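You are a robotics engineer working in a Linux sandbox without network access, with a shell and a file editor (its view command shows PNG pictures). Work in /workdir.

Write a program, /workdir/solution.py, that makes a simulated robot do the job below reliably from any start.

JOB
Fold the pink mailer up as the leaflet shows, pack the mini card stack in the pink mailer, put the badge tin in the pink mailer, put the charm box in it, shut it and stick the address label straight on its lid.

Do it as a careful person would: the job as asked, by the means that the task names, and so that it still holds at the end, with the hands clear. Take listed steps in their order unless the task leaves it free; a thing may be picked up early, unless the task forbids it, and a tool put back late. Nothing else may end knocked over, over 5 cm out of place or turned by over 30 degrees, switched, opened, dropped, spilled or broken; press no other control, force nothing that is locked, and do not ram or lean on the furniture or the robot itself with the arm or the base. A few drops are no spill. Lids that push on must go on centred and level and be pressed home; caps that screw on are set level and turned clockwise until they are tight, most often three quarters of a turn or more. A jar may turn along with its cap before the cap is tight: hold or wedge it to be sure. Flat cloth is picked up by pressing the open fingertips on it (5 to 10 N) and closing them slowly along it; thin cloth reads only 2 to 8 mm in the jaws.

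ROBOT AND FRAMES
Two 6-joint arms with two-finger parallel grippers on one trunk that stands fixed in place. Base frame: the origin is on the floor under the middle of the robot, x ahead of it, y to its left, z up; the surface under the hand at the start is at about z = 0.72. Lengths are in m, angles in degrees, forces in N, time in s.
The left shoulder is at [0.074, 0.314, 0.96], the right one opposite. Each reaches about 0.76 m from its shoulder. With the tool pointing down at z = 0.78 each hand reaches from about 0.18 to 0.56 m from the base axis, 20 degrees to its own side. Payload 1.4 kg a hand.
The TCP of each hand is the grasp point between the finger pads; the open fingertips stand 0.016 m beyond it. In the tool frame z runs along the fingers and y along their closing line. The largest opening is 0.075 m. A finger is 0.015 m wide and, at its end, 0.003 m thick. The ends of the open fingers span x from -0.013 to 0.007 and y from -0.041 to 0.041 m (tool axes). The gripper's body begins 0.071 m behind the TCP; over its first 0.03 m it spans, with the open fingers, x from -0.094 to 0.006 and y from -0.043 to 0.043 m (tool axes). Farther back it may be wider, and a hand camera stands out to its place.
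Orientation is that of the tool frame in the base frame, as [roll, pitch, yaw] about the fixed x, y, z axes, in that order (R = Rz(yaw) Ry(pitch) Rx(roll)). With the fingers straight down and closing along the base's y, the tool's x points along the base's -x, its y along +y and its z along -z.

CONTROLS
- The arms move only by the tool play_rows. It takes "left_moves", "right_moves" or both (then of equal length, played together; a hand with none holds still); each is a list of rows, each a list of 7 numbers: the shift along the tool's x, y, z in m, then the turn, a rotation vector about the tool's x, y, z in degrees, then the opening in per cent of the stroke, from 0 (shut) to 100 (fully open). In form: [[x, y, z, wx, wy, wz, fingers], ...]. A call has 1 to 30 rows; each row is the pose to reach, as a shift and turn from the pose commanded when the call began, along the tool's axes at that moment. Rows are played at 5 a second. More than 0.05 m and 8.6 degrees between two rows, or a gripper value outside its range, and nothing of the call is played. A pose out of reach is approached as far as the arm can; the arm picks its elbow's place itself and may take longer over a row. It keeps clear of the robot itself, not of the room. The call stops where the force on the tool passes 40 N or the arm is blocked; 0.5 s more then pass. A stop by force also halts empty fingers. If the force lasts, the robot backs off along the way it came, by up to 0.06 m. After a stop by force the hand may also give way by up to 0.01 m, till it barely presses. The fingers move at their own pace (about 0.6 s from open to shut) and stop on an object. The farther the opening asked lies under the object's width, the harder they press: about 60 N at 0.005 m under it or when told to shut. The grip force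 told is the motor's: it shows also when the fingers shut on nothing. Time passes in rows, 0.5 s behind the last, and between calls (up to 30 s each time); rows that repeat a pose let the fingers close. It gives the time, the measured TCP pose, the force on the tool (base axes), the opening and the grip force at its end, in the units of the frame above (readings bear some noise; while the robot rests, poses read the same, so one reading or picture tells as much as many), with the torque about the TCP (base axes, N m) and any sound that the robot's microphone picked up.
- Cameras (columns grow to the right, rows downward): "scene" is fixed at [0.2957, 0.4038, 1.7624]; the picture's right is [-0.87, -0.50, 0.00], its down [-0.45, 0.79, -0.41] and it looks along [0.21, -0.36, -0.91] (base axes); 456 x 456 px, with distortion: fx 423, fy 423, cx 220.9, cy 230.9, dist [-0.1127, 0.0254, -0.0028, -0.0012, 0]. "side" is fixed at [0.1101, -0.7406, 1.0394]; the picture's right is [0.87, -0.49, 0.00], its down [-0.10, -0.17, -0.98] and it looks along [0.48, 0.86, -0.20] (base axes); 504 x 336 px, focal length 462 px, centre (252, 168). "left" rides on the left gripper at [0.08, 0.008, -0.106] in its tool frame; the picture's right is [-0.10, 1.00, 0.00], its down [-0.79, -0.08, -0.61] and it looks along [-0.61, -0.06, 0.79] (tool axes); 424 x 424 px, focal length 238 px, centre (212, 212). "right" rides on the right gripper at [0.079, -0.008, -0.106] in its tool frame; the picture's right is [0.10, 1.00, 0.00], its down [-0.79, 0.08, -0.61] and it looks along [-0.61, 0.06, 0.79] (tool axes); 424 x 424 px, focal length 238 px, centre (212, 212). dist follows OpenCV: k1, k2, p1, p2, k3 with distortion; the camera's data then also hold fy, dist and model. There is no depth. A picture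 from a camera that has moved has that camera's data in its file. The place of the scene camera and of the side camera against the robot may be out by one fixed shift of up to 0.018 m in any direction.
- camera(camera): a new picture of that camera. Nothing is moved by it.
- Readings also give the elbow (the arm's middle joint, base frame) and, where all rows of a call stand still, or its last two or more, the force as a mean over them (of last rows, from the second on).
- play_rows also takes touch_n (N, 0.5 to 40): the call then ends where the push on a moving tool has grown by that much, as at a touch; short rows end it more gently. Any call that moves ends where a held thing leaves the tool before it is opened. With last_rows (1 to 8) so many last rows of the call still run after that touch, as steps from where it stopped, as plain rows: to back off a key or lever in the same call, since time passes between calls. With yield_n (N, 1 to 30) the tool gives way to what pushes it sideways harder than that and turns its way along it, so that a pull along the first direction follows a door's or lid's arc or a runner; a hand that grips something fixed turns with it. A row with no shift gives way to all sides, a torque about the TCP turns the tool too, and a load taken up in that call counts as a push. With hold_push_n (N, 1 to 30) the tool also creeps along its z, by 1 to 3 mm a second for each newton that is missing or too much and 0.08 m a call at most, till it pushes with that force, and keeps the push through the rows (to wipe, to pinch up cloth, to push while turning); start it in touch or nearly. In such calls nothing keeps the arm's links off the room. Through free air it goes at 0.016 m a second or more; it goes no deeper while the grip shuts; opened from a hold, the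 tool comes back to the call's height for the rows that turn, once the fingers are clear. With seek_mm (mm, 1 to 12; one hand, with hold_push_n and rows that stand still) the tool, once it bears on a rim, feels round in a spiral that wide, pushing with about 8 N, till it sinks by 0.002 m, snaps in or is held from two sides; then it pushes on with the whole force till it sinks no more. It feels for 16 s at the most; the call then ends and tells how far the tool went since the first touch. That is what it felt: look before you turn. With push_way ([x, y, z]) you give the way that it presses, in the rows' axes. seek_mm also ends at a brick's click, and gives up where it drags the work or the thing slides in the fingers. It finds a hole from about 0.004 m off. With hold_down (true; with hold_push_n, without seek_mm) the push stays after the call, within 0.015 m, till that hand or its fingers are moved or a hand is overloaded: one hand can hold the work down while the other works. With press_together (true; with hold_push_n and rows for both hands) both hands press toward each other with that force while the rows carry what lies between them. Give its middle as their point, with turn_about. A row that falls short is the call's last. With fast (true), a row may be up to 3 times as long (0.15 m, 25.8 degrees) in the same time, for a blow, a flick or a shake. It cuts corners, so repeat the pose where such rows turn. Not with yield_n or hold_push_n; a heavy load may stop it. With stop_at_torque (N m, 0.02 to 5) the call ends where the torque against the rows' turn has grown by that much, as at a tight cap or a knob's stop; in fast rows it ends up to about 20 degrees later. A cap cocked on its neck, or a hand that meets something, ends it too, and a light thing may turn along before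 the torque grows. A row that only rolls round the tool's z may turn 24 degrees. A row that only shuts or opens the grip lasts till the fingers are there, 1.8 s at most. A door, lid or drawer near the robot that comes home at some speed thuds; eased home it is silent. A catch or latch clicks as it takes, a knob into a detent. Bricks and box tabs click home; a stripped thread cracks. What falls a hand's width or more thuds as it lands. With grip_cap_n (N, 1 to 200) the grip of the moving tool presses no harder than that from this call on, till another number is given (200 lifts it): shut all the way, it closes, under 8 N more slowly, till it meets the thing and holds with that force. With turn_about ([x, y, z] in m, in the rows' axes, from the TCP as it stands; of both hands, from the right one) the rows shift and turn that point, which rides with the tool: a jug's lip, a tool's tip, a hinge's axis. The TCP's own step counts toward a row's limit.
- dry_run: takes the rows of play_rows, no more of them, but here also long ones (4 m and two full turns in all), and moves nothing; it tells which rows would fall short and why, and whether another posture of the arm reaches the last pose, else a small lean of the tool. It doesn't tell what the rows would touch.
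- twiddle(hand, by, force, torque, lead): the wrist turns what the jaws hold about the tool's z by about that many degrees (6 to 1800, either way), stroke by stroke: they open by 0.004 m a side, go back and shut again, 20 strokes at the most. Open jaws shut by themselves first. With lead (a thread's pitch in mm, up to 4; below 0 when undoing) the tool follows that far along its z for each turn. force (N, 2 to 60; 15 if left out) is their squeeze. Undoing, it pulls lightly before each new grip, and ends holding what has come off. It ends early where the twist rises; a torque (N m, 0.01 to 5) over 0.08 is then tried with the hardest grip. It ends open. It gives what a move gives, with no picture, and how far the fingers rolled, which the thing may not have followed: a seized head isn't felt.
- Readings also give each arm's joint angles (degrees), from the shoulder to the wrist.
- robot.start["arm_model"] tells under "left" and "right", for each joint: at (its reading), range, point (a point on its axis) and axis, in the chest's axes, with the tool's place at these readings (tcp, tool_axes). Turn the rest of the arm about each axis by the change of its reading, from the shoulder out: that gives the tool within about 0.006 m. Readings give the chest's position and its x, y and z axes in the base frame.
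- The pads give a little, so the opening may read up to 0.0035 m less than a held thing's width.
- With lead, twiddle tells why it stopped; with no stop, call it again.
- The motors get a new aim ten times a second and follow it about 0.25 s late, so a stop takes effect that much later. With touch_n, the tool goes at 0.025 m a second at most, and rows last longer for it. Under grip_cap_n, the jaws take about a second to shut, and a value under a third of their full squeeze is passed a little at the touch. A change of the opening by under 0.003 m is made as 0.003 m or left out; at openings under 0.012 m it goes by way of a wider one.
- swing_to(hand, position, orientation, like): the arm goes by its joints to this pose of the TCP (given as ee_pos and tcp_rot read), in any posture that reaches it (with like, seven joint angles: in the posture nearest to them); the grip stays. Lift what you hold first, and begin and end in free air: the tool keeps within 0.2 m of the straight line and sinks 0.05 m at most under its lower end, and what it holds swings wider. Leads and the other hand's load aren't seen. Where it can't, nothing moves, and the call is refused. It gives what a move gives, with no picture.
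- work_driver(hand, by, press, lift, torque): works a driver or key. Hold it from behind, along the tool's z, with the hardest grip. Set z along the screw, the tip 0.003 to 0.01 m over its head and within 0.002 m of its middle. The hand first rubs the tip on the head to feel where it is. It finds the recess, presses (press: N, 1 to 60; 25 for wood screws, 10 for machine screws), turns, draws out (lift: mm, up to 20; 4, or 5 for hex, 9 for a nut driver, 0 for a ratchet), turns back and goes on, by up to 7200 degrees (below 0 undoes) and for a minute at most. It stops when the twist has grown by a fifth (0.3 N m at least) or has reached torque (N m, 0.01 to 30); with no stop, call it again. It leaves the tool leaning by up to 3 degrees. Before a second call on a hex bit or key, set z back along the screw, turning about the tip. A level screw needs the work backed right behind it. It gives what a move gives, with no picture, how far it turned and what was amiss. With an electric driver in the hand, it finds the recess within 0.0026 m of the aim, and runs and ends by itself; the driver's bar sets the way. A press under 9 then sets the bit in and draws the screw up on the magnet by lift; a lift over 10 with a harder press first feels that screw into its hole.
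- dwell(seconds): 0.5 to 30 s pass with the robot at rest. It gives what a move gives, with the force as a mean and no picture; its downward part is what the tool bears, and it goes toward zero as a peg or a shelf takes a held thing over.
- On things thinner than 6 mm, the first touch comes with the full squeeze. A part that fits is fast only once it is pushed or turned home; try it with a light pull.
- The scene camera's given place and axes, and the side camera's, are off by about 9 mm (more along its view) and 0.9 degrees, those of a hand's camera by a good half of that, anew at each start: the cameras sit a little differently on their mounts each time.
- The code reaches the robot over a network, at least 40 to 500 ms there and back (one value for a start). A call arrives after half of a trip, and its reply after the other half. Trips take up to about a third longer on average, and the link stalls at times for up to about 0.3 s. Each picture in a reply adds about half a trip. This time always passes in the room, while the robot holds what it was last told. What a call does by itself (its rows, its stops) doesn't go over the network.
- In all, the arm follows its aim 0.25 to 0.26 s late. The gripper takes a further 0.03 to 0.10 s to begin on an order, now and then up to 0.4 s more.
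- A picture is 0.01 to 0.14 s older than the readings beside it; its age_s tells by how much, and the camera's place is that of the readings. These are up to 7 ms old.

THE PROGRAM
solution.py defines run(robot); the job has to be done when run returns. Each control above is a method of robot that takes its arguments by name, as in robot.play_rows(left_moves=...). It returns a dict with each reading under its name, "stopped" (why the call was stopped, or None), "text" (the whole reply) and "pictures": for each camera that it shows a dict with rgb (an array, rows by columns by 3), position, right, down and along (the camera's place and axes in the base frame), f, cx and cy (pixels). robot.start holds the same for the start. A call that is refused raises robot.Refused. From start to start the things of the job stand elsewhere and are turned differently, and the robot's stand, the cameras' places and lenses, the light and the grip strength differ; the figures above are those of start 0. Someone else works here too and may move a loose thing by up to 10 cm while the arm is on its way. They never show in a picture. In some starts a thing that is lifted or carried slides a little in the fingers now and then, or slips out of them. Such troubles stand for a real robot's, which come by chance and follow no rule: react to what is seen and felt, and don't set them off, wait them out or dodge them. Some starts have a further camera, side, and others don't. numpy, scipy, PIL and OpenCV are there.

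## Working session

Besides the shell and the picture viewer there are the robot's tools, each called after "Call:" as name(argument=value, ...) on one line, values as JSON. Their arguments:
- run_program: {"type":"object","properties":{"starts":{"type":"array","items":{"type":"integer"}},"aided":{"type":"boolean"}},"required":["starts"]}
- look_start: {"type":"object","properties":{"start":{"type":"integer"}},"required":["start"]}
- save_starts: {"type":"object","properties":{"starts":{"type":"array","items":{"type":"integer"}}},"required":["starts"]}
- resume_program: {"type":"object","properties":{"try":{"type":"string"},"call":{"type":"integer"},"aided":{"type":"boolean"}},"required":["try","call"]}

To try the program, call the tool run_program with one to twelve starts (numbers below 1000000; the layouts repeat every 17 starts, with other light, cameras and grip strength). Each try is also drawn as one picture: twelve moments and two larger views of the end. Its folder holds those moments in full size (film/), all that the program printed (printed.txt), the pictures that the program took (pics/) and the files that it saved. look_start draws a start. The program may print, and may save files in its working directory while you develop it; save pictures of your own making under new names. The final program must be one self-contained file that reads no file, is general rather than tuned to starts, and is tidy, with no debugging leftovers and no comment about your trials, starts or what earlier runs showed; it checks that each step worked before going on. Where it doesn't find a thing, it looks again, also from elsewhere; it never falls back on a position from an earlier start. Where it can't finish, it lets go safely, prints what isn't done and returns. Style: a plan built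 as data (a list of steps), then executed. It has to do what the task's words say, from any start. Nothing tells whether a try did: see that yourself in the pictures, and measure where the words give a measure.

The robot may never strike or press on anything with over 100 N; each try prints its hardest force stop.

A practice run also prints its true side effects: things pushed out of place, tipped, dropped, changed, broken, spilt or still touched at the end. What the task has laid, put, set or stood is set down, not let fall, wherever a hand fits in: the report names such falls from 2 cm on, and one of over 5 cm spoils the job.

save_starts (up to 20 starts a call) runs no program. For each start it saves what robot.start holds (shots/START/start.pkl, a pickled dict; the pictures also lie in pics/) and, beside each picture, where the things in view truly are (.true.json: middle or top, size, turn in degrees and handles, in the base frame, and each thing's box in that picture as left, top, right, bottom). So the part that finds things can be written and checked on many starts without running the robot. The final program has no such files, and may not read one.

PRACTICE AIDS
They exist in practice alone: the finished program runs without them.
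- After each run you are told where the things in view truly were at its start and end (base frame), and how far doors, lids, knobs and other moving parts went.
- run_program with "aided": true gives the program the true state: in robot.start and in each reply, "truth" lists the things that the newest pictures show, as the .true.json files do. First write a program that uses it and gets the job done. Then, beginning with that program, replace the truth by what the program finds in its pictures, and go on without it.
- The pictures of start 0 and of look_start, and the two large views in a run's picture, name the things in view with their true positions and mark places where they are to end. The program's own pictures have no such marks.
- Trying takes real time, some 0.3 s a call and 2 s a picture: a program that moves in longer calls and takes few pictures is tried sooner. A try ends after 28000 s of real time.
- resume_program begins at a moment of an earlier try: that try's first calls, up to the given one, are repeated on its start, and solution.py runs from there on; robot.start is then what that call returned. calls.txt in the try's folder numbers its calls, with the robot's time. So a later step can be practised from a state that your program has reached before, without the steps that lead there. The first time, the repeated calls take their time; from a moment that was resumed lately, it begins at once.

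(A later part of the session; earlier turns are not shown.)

```bash
cd /workdir && wc -l src/*.py && cat src/a_geom.py && cat src/b_arm.py
```

```text
  193 src/a_geom.py
  132 src/b_arm.py
  221 src/c_cell.py
  231 src/e_fold.py
   76 src/x_dev.py
   47 src/y1.py
    7 src/y2.py
    9 src/y3.py
    9 src/y4.py
  925 total
"""Fold the pink mailer, pack it, shut it and label it.

Lengths are in millimetres, angles in degrees, forces in newtons; poses are 4 x 4 matrices.
The mailer's own frame has x toward the lid, y to the left and z up from the table.
"""
from collections import namedtuple

import cv2
import numpy as np
from scipy.ndimage import map_coordinates
from scipy.spatial.transform import Rotation

TABLE = 720.0
CARD = 3.0
LEFT, RIGHT = 1, -1
FRONT, BACK = -1, 1
SIDE = {LEFT: "left", RIGHT: "right"}
END = {FRONT: "front", BACK: "back"}


class Trouble(Exception):
    """A step could not be carried out or did not have its effect."""


# ---------------------------------------------------------------- geometry

def vec(*values):
    return np.array(values, float)


def sin(angle):
    return np.sin(np.radians(angle))


def cos(angle):
    return np.cos(np.radians(angle))


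def atan(y, x):
    return np.degrees(np.arctan2(y, x))


def wrap(angle, period=360):
    return (angle + period / 2) % period - period / 2


def unit(v):
    return v / np.linalg.norm(v, axis=-1, keepdims=True)


def turn(axis, angle):
    """Rotation(s) about the x (0), y (1) or z (2) axis."""
    i, j = (axis + 1) % 3, (axis + 2) % 3
    pose = np.tile(np.eye(4), np.shape(angle) + (1, 1))
    pose[..., i, i] = pose[..., j, j] = cos(angle)
    pose[..., j, i] = sin(angle)
    pose[..., i, j] = -sin(angle)
    return pose


def shift(x=0.0, y=0.0, z=0.0):
    pose = np.tile(np.eye(4), np.broadcast(x, y, z).shape + (1, 1))
    pose[..., 0, 3], pose[..., 1, 3], pose[..., 2, 3] = x, y, z
    return pose


def pose_of(six):
    """Pose from a shift and a rotation vector."""
    pose = shift(*six[:3])
    pose[:3, :3] = Rotation.from_rotvec(six[3:], degrees=True).as_matrix()
    return pose


def six_of(pose):
    return np.r_[pose[:3, 3], Rotation.from_matrix(pose[:3, :3]).as_rotvec(degrees=True)]


def apply(pose, points):
    return np.asarray(points, float) @ np.swapaxes(pose[..., :3, :3], -1, -2) + (
        pose[..., None, :3, 3] if np.ndim(points) > 1 else pose[..., :3, 3])


def about(point, rotation):
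    return shift(*point) @ rotation @ shift(*-np.asarray(point, float))


def flat_pose(x, y, heading, z=TABLE):
    return shift(x, y, z) @ turn(2, heading)


def heading_of(pose):
    return atan(pose[1, 0], pose[0, 0])


def attitude(fin, toward=0.0, lean=0.0):
    """Fingers down with the gripper's body toward `fin`, then tipped by `lean` toward `toward`."""
    return turn(2, toward) @ turn(1, -np.asarray(lean)) @ turn(2, np.subtract(fin, toward)) @ turn(1, 180)


def grid(*ranges):
    """All combinations of the given values, one array for each range."""
    return [a.ravel() for a in np.meshgrid(*[np.asarray(r, float) for r in ranges], indexing="ij")]


inv = np.linalg.inv


# ---------------------------------------------------------------- the mailer

Panel = namedtuple("Panel", "parent hinge outline")
HALF_DEPTH, WALL_HEIGHT, LID_DEPTH = 51.5, 63.3, 99.8
EAR_HINGE, OUTER_HINGE, WING_HINGE = 84.9, 88.25, 77.3
CHAIN_END = 218.6


def mailer_panels():
    """Each panel's hinge on its parent, and its outline (out from the hinge, along the hinge)."""
    def strip(length, near, far=None):
        return [(0, -near), (length, -(far or near)), (length, far or near), (0, near)]

    def mirrored(outline, sign):
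        return [(u, sign * v) for u, v in outline][::sign]

    ear = [(0, 3.3), (43, 3.3), (47, 7), (47, 44.8), (21.2, 59.7), (0, 59.7)]
    wing = [(0, 0.8), (12, 5.4), (24, 11.2), (38, 23.6), (53.4, 43.6), (53.4, 73.3), (0, 92.5)]
    tuck = [(0, -72.5), (38.5, -72.5), (50.5, -67.5), (55.5, -55.5), (55.5, 55.5), (50.5, 67.5), (38.5, 72.5), (0, 72.5)]
    table = [
        ("base", None, (0, 0, 0), [(u - HALF_DEPTH, v) for u, v in strip(2 * HALF_DEPTH, OUTER_HINGE)]),
        ("front wall", "base", (-HALF_DEPTH, 0, 180), strip(62.5, EAR_HINGE)),
        ("back wall", "base", (HALF_DEPTH, 0, 0), strip(WALL_HEIGHT, EAR_HINGE)),
        ("lid", "back wall", (WALL_HEIGHT, 0, 0), strip(LID_DEPTH, WING_HINGE)),
        ("tuck flap", "lid", (LID_DEPTH, 0, 0), tuck)]
    for s, side in SIDE.items():
        table += [(f"{side} {end} ear", f"{end} wall", (0, e * s * EAR_HINGE, e * s * 90), mirrored(ear, -e * s))
                  for e, end in END.items()]
        table += [
            (f"{side} outer wall", "base", (0, s * OUTER_HINGE, s * 90), strip(63, 53)),
            (f"{side} wall top", f"{side} outer wall", (63, 0, 0), strip(7, 49)),
            (f"{side} inner wall", f"{side} wall top", (7, 0, 0), strip(60.4, 49, 46)),
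            (f"{side} lid wing", "lid", (0, s * WING_HINGE, s * 90), mirrored(wing, -s))]
    return {name: Panel(parent, flat_pose(*hinge, z=0 if parent else CARD / 2), np.array(outline, float))
            for name, parent, hinge, outline in table}


PANELS = mailer_panels()


def beside(panel, points):
    """How far points, given in a panel's frame, lie outside its outline."""
    outline = PANELS[panel].outline
    normals = unit(np.roll(outline, -1, 0) - outline)[:, ::-1] * (1, -1)
    return (points[..., :2] @ normals.T - (normals * outline).sum(1)).max(-1)


class Mailer:
    """Where the mailer stands and how far each of its hinges is folded."""

    def __init__(self, pose, angles=None):
        self.pose = pose
        self.angles = {**dict.fromkeys(PANELS, 0.0), **(angles or {})}

    def folded(self, angles, pose=None):
        return Mailer(self.pose if pose is None else pose, {**self.angles, **angles})

    def frames(self):
        frames = {None: self.pose}
        for name, panel in PANELS.items():
            frames[name] = frames[panel.parent] @ panel.hinge @ turn(1, -self.angles[name])
        del frames[None]
        return frames

    def point(self, panel, out, along, above=0.0):
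        """A point given on a panel; `above` counts from the card's middle toward its inner face."""
        return apply(self.frames()[panel], vec(out, along, above))

    def distance(self, points, without=()):
        nearest = np.full(points.shape[:-1], np.inf)
        for name, frame in self.frames().items():
            if name not in without:
                local = (points - frame[:3, 3]) @ frame[:3, :3]
                nearest = np.minimum(nearest, np.hypot(np.maximum(beside(name, local), 0), local[..., 2]))
        return nearest - CARD / 2


class Block:
    """An upright box that the arms have to keep clear of."""

    def __init__(self, pose, size):
        self.pose, self.size = pose, np.asarray(size, float)

    def distance(self, points):
        beyond = np.abs((points - self.pose[:3, 3]) @ self.pose[:3, :3]) - self.size / 2
        return np.linalg.norm(np.maximum(beyond, 0), axis=-1) + np.minimum(beyond.max(-1), 0)
# ---------------------------------------------------------------- the arms

JOINTS = [0, 1, 3, 4, 5, 6]
JOINT_RANGE = np.array([[-148, -88, 2, -88, 2, -118], [173, 118, 175, 88, 178, 118]], float)
JOINT_STIFFNESS = vec(80, 80, 80, 20, 20, 20) * 1000 * np.pi / 180
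JOINT_FRICTION = vec(0.27, 0.68, 0.42, 0.4, 0.5, 0.4)
JOINT_SAG = vec(0, 0.025, 0.076, 0.464, 0.229, 0) / 1000
JOINT_PLAY = vec(0, 0.12, 0.08, 0.15, 0.33, 0)
UPPER_ARM, FOREARM, WRIST, TOOL = vec(0, 0, 264), vec(245, 0, 60), vec(74, 0, 0), vec(44, 0, 166.4)
OPEN = 75.0
FINGERTIP = vec(1, 0, 16)
BEAM = Block(shift(55, 0, 850), (220, 800, 50))

Way = namedtuple("Way", "pose grip force", defaults=(None, (0, 0, 0)))


def gripper_balls(opening, side):
    """Centres and radii of balls that fill the gripper."""
    finger = [(5.5 - 0.14 * h, 16 - h, 1.5 + 0.14 * h) for h in (2, 6, 10.5, 16, 22.5, 30, 39, 50, 63)]
    finger += [(-4.5, 14, 1.6), (-12, 2, 2), (-20, -12, 2.5), (-28, -25, 3), (-52, -37, 3), (-80, -46, 3), (-90, -53, 4),
               (-14, -25, 5), (-25, -40, 7), (-50, -49, 6)]
    balls = [(x, s * (opening / 2 + r), z, r) for x, z, r in finger for s in (1, -1)]
    balls += [(x, y, -69, 15) for x in (-7, -32, -56, -81) for y in (-30, 0, 30)]
    balls += [(-44, 0, -110, 31), (-44, 0, -140, 31), (10, 8 * side, -122, 8), (35, 8 * side, -118, 8),
              (60, 8 * side, -114, 8), (85, 8 * side, -111, 18)]
    balls = np.array(balls, float)
    return balls[:, :3], balls[:, 3]


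BEHIND_TIP = np.r_[FINGERTIP[2] - gripper_balls(0, 1)[0][:, 2], np.full(11, 200.0)]


class Arm:
    """One arm: its kinematics as read and as calibrated, and what it was last told."""

    def __init__(self, side, start):
        self.side, self.name = side, SIDE[side]
        self.foot = shift(*1000 * np.add(start["chest position"], start["arm_model"][self.name]["point"][0]))
        self.foot[2, 3] = 1000 * start["chest position"][2]
        self.signs = vec(-side, 1, 1, 1, side, -side)
        self.errors = np.zeros(18)      # joint offsets, the foot's pose, the camera's pose on the tool
        self.read(start)
        self.command, self.aim = self.reading, self.joints
        self.grip, self.force, self.drift = min(OPEN, self.width), np.zeros(3), np.zeros(6)

    def read(self, reply):
        self.reading = shift(*1000 * np.array(reply[self.name + "_ee_pos"]))
        self.reading[:3, :3] = Rotation.from_euler("xyz", reply[self.name + "_tcp_rot"], degrees=True).as_matrix()
        self.joints = self.inverse(self.reading)[0]
        self.width = 1000 * reply[self.name + "_grip_width"]
        self.load = np.array(reply[self.name + "_contact_force"])

    def links(self, joints):
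        """Frames of the six links and of the tool, as the motors reckon them."""
        a = np.moveaxis((joints - vec(0, 0, 90, 0, 90, 0)) * self.signs, -1, 0)
        frames = [self.foot @ turn(2, a[0])]
        for offset, axis, angle in zip((vec(20, 0, 0), UPPER_ARM, FOREARM, WRIST, np.zeros(3)), (1, 1, 1, 2, 0), a[1:]):
            frames.append(frames[-1] @ shift(*offset) @ turn(axis, angle))
        return frames + [frames[-1] @ turn(1, 90) @ shift(*TOOL)]

    def inverse(self, pose):
        """Joint angles for tool poses as the motors reckon them, and how far these stay inside the arm's range."""
        wrist = inv(self.foot) @ pose @ shift(*-TOOL) @ turn(1, -90)
        swing = atan(wrist[..., 1, 3], wrist[..., 0, 3])
        m = turn(2, -swing) @ wrist
        pitch = atan(-m[..., 2, 0], m[..., 0, 0])
        pitch = np.where(pitch < -120, pitch + 360, pitch)
        out, up = m[..., 0, 3] - 20 - WRIST[0] * cos(pitch), m[..., 2, 3] + WRIST[0] * sin(pitch)
        upper, fore, span = UPPER_ARM[2], np.linalg.norm(FOREARM), np.hypot(out, up)
        bend = np.degrees(np.arccos(np.clip((span ** 2 - upper ** 2 - fore ** 2) / (2 * upper * fore), -1, 1)))
        shoulder = atan(out, up) - atan(fore * sin(bend), upper + fore * cos(bend))
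        elbow = bend - atan(FOREARM[0], FOREARM[2])
        joints = np.stack([swing, shoulder, elbow, pitch - shoulder - elbow,
                           np.degrees(np.arcsin(np.clip(m[..., 1, 0], -1, 1))), atan(-m[..., 1, 2], m[..., 1, 1])], -1)
        joints = joints * self.signs + vec(0, 0, 90, 0, 90, 0)
        room = np.minimum(joints - JOINT_RANGE[0], JOINT_RANGE[1] - joints)
        room[..., 4] -= 12
        return joints, np.minimum(room.min(-1), np.minimum(bend - 18, (upper + fore - span) / 2))

    def torques(self, frames, point, force, first=6):
        """Joint torques of a force at a point that the joints before `first` carry."""
        arms = np.stack([f[..., :3, 3] for f in frames[:6]], -2)
        axes = np.stack([f[..., :3, axis] for f, axis in zip(frames, (2, 1, 1, 1, 2, 0))], -2)
        moments = np.cross(point[..., None, :] - arms, force)
        return (axes * moments).sum(-1) * self.signs * (np.arange(6) < first)

    def sag(self, joints, force=(0, 0, 0)):
        """How far the links hang off their motors under their own weight while the tool pushes with this force."""
        f = self.links(joints)
        masses = [(1, UPPER_ARM / 2, 1.3), (2, FOREARM / 2, 0.9), (3, WRIST / 2, 0.45),
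                  (6, vec(-44, 0, -170), 0.35), (6, vec(-35, 0, -90), 0.6)]
        weight = sum(self.torques(f, apply(f[i], at), vec(0, 0, -9.81 * kg), min(i + 1, 6)) for i, at, kg in masses)
        weight = weight - self.torques(f, apply(f[6], FINGERTIP), vec(*force))
        return JOINT_SAG * weight + JOINT_PLAY * np.tanh(weight / 100)

    def mounting(self, errors=None):
        return self.foot @ pose_of((self.errors if errors is None else errors)[6:12]) @ inv(self.foot)

    def true_links(self, joints, force=(0, 0, 0)):
        return [self.mounting() @ f for f in self.links(joints + self.errors[:6] + self.sag(joints, force))]

    def solve(self, pose):
        """Motor angles that truly bring the tool to these poses, and their room to the limits."""
        joints, room = self.inverse(inv(self.mounting()) @ pose)
        joints = joints - self.errors[:6] - self.sag(joints)
        return joints, np.minimum(room, np.minimum(joints - JOINT_RANGE[0], JOINT_RANGE[1] - joints).min(-1))

    @property
    def pose(self):
        return self.true_links(self.joints, self.force)[-1]

    @property
    def target(self):
        return self.true_links(self.aim)[-1]

    def balls(self, joints, opening):
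        f = self.true_links(joints)
        centres, radii = gripper_balls(opening, self.side)
        parts = [(f[6], centres, radii),
                 (f[4], [(0, 0, 0), (0, 0, 34)], [31, 31]),
                 (f[3], [(0, -10, 0), (0, 10, 0), (37, 0, 30)], [34, 34, 25]),
                 (f[2], np.linspace((0, 0, 20), FOREARM, 7)[:-1], [42] + [34] * 5)]
        return np.concatenate([apply(p, c) for p, c, _ in parts], -2), np.concatenate([r for _, _, r in parts])

    def compensated(self, joints, force):
        """The command that makes the soft joints reach these angles and push with this force."""
        self.drift = np.clip(self.drift + (joints - self.aim) / 0.15, -1, 1)
        self.aim, self.force = joints, np.asarray(force, float)
        frames = self.links(joints)
        lead = JOINT_FRICTION * self.drift + self.torques(frames, apply(frames[6], FINGERTIP), self.force) / JOINT_STIFFNESS
        lead += self.sag(joints) - self.sag(joints, force)
        return self.links(np.clip(joints + lead, JOINT_RANGE[0] + 0.5, JOINT_RANGE[1] - 0.5))[-1]
```

```bash
cd /workdir && cat src/c_cell.py
```

```text
# ---------------------------------------------------------------- moving

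Stage = namedtuple("Stage", "poses opening mailer touches cost force other", defaults=((), 0.0, (0, 0, 0), None))
ALONE = ()
PARK = {s: shift(320, s * 400, 950) @ attitude(0) for s in SIDE}


def placed(attitudes, point, tool_point=FINGERTIP):
    """Tool poses with these attitudes that put a point of the tool at a point of the room."""
    poses = np.array(attitudes)
    poses[..., :3, 3] = point - poses[..., :3, :3] @ tool_point
    return poses


class Cell:
    """The robot and what is known of the things round it."""

    def __init__(self, robot):
        self.robot = robot
        self.arms = {side: Arm(side, robot.start) for side in SIDE}
        self.mailer = None
        self.blocks = {}
        self.sounds = []

    def call(self, control, **arguments):
        reply = getattr(self.robot, control)(**arguments)
        if "time_s" in reply:
            for arm in self.arms.values():
                arm.read(reply)
        self.sounds += [reply["sound"]] if reply.get("sound") else []
        return reply

    def wait(self, seconds):
        self.call("dwell", seconds=seconds)

    def anchor(self, side):
        """Make the commanded pose the one where the hand is, after a call that did not run to its end."""
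        arm = self.arms[side]
        arm.command, arm.aim, arm.force, arm.drift = arm.reading, arm.joints, np.zeros(3), np.zeros(6)
        try:
            self.call("swing_to", hand=arm.name, position=(arm.command[:3, 3] / 1000).tolist(),
                      orientation=Rotation.from_matrix(arm.command[:3, :3]).as_euler("xyz", degrees=True).tolist())
        except self.robot.Refused:
            pass

    def play(self, tracks, **options):
        """Play, for one hand or both, lists of (joint angles, opening, force)."""
        count = max(map(len, tracks.values()))
        limit = vec(49, 8.4) * (3 if options.get("fast") else 1)
        last = {side: self.arms[side].command for side in tracks}
        rows = []
        for i in range(count):
            steps, grips = {}, {}
            for side, track in tracks.items():
                joints, grips[side], force = track[min(i, len(track) - 1)]
                steps[side] = six_of(inv(last[side]) @ self.arms[side].compensated(joints, force))
            parts = int(max(np.linalg.norm(s.reshape(2, 3), axis=1) @ np.diag(1 / limit) @ e for s in steps.values() for e in np.eye(2))) + 1
            rows += [{side: (last[side] @ pose_of(steps[side] * (k + 1) / parts), grips[side]) for side in tracks} for k in range(parts)]
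            last = {side: pose for side, (pose, _) in rows[-1].items()}
        for chunk in (rows[i:i + 30] for i in range(0, len(rows), 30)):
            moves = {}
            for side in tracks:
                arm = self.arms[side]
                moves[arm.name + "_moves"] = [[*(six_of(inv(arm.command) @ row[side][0]) / (1000, 1000, 1000, 1, 1, 1)).tolist(),
                                               float(row[side][1] * 100 / OPEN)] for row in chunk]
            reply = self.call("play_rows", **moves, **options)
            for side, (pose, grip) in chunk[-1].items():
                self.arms[side].command, self.arms[side].grip = pose, grip
            if reply["stopped"] or any("short" in key for key in reply):
                for side in tracks:
                    self.anchor(side)
                raise Trouble(f"a move ended early ({reply['stopped'] or 'out of reach'})")

    def track(self, side, ways, pace, after=()):
        """Rows along straight lines through the ways, `pace` millimetres apart at most, from here or after other rows."""
        arm = self.arms[side]
        joints, grip, force = after[-1] if after else (arm.aim, arm.grip, arm.force)
        pose, rows = arm.true_links(joints)[-1], []
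        for way in ways:
            goal = pose if way.pose is None else way.pose
            step = six_of(shift(*-FINGERTIP) @ inv(pose) @ goal @ shift(*FINGERTIP))
            push = np.subtract(way.force, force)
            count = int(max(np.linalg.norm(step[:3]) / pace, np.linalg.norm(step[3:]) / min(7, pace), np.linalg.norm(push) / 5) + 0.999) or 1
            new_grip = grip if way.grip is None else way.grip
            for share in np.arange(1, count + 1) / count:
                joints, room = arm.solve(pose @ about(FINGERTIP, pose_of(step * share)))
                if room < -3:
                    raise Trouble(f"the {arm.name} hand cannot reach along its way")
                rows.append((joints, grip + (new_grip - grip) * share, force + push * share))
            pose, grip, force = goal, new_grip, force + push
        return rows

    def move(self, side, *ways, pace=10, rest=0, **options):
        rows = self.track(side, ways, pace)
        self.play({side: rows + rows[-1:] * rest}, **options)

    def margins(self, side, joints, stage, at_least=-np.inf):
        """By how much the arm keeps the distance that it should from each thing, for one posture or several."""
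        other = self.arms[-side]
        centres, radii = self.arms[side].balls(joints, stage.opening)
        gaps = {"table": (centres[..., 2] - TABLE, np.clip(0.2 * (BEHIND_TIP - 30), -6, 12)), "beam": (BEAM.distance(centres), 32)}
        gaps.update({name: (block.distance(centres), np.clip(BEHIND_TIP / 2, 8, 22))
                     for name, block in self.blocks.items() if name not in stage.touches})
        if stage.other is not ALONE:
            theirs, their_radii = other.balls(*(stage.other or (other.aim, other.grip)))
            apart = (centres ** 2).sum(-1)[..., None] + (theirs ** 2).sum(-1) - 2 * centres @ theirs.T
            gaps["other arm"] = ((np.sqrt(np.abs(apart)) - their_radii).min(-1), 30)
        if stage.mailer is not None:
            fingers = BEHIND_TIP < 75
            gap = np.empty(centres.shape[:-1])
            gap[..., fingers] = stage.mailer.distance(centres[..., fingers, :], stage.touches)
            gap[..., ~fingers] = stage.mailer.distance(centres[..., ~fingers, :])
            gaps["mailer"] = (gap + 7 * np.minimum(gap - radii, 0), np.clip(0.25 * (BEHIND_TIP - 14), -3, 14))
        return {name: (gap - radii - np.maximum(wanted, at_least)).min(-1) for name, (gap, wanted) in gaps.items()}

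    def rate(self, side, stage, among=slice(None)):
        """Joint angles of a stage's poses, and what speaks against each of them (infinite where it is impossible)."""
        joints, room = self.arms[side].solve(stage.poses[among])
        cost = np.where(room > 1, np.broadcast_to(stage.cost, len(stage.poses))[among] + np.maximum(9 - room, 0) ** 2 / 10, np.inf)
        if np.isfinite(cost).any():
            short = np.maximum(-np.array(list(self.margins(side, joints[room > 1], stage).values())), 0)
            cost[room > 1] += np.where(short.max(0) < 12, (short ** 2).sum(0) / 4, np.inf)
        return joints, cost

    def choose(self, side, stages):
        """Of several variants of a move, each given as one pose in every stage, the one in reach that keeps clearest."""
        solved = [self.arms[side].solve(stage.poses) for stage in stages]
        total = np.where(np.min([room for _, room in solved], axis=0) > 1, 0, np.inf)
        for (before, _), (after, _) in zip(solved, solved[1:]):
            total[np.abs(after - before).max(1) > 100] = np.inf
        for stage in stages:
            among = np.flatnonzero(np.isfinite(total))
            if len(among):
                total[among] += self.rate(side, stage, among)[1]
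        if not np.isfinite(total).any():
            raise Trouble(f"no clear way for the {SIDE[side]} hand")
        return [stage._replace(poses=stage.poses[total.argmin()]) for stage in stages]

    def thread(self, side, stages):
        """One pose from each stage, so that the arm keeps clear and moves least on the way through them."""
        layers, total, before = [], np.zeros(1), None
        for stage in stages:
            joints, cost = self.rate(side, stage)
            among = np.flatnonzero(np.isfinite(cost))
            if not len(among):
                raise Trouble(f"no clear way for the {SIDE[side]} hand")
            joints = joints[among]
            step = np.zeros((len(among), 1))
            if before is not None:
                step = ((joints ** 2).sum(1)[:, None] + (before ** 2).sum(1) - 2 * joints @ before.T) / 250
            sums = step + step ** 2 / 20 + total
            layers.append((among, sums.argmin(1)))
            total, before = sums.min(1) + cost[among], joints
        index, chosen = total.argmin(), []
        for stage, (among, previous) in zip(stages[::-1], layers[::-1]):
            chosen.insert(0, stage._replace(poses=stage.poses[among[index]]))
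            index = previous[index]
        return chosen

    def follow(self, side, stages, **options):
        self.move(side, *[Way(stage.poses, stage.opening, stage.force) for stage in stages], **options)

    def route(self, side, goal, opening):
        """Corners of a path, straight in the joints, that keeps clear of everything."""
        arm = self.arms[side]
        start = arm.aim

        def margins(joints):
            return np.min(list(self.margins(side, joints, Stage(None, opening, self.mailer), 14).values()), axis=0)

        def advance(a, b):
            """The share of the way from a to b that is clear; less room will do near the path's two ends."""
            shares = np.linspace(0, 1, int(np.abs(b - a).max() / 2.5) + 2)
            path = a + np.outer(shares, b - a)
            need = np.min([np.full(len(path), 4.0)] + [m - 2 + 0.4 * np.abs(path - end).max(1) for end, m in ends], axis=0)
            blocked = np.flatnonzero(margins(path) < need)
            return shares[max(blocked[0] - 2, 0)] if len(blocked) else 1.0

        def grow(tree, toward, most):
            branch = min(tree, key=lambda nodes: np.linalg.norm(nodes[-1] - toward))
            step = toward - branch[-1]
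            step *= min(1, most / (np.linalg.norm(step) + 1e-6))
            share = advance(branch[-1], branch[-1] + step)
            if share:
                tree.append(branch + [branch[-1] + share * step])
            return share

        ends = list(zip((start, goal), margins(np.array([start, goal]))))
        trees, random = ([[start]], [[goal]]), np.random.default_rng(0)
        anchors = np.array([start, goal, (start + goal) / 2, arm.solve(PARK[side])[0]])
        joined = grow(trees[0], goal, np.inf) == 1
        for i in range(1500):
            if joined:
                break
            sample = anchors[random.integers(4)] + random.normal(size=6) * random.uniform(5, 35) + vec(0, -12, 0, 0, 0, 0)
            if grow(trees[i % 2], np.clip(sample, JOINT_RANGE[0] + (5, 5, 10, 5, 15, 5), JOINT_RANGE[1] - (5, 5, 5, 5, 15, 5)), 40):
                joined = grow(trees[1 - i % 2], trees[i % 2][-1][-1], np.inf) == 1
        if not joined:
            raise Trouble(f"no free path for the {arm.name} hand")
        nodes = trees[0][-1] + trees[1][-1][-2::-1]
        corners = [nodes.pop(0)]
        while nodes:
            skipped = next((i for i in range(len(nodes) - 1, 0, -1) if advance(corners[-1], nodes[i]) == 1), 0)
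            corners.append(nodes[skipped])
            nodes = nodes[skipped + 1:]
        return corners

    def travel(self, side, pose, grip=None, pace=12):
        """Go through free air to a pose."""
        arm = self.arms[side]
        grip = arm.grip if grip is None else grip
        corners = self.route(side, arm.solve(pose)[0], max(grip, arm.grip))
        rows = []
        for a, b in zip(corners, corners[1:]):
            count = int(np.linalg.norm((b - a) * (1.5, 1.5, 1.5, 1, 1, 0.8)) / pace) + 2
            shares = np.arange(1, count + 1) / count
            rows += [(a + (b - a) * share, grip, np.zeros(3)) for share in 0.5 * shares + 0.25 * (1 - cos(180 * shares))]
        self.play({side: rows}, fast=True)

    def park(self, side):
        self.travel(side, PARK[side])
```

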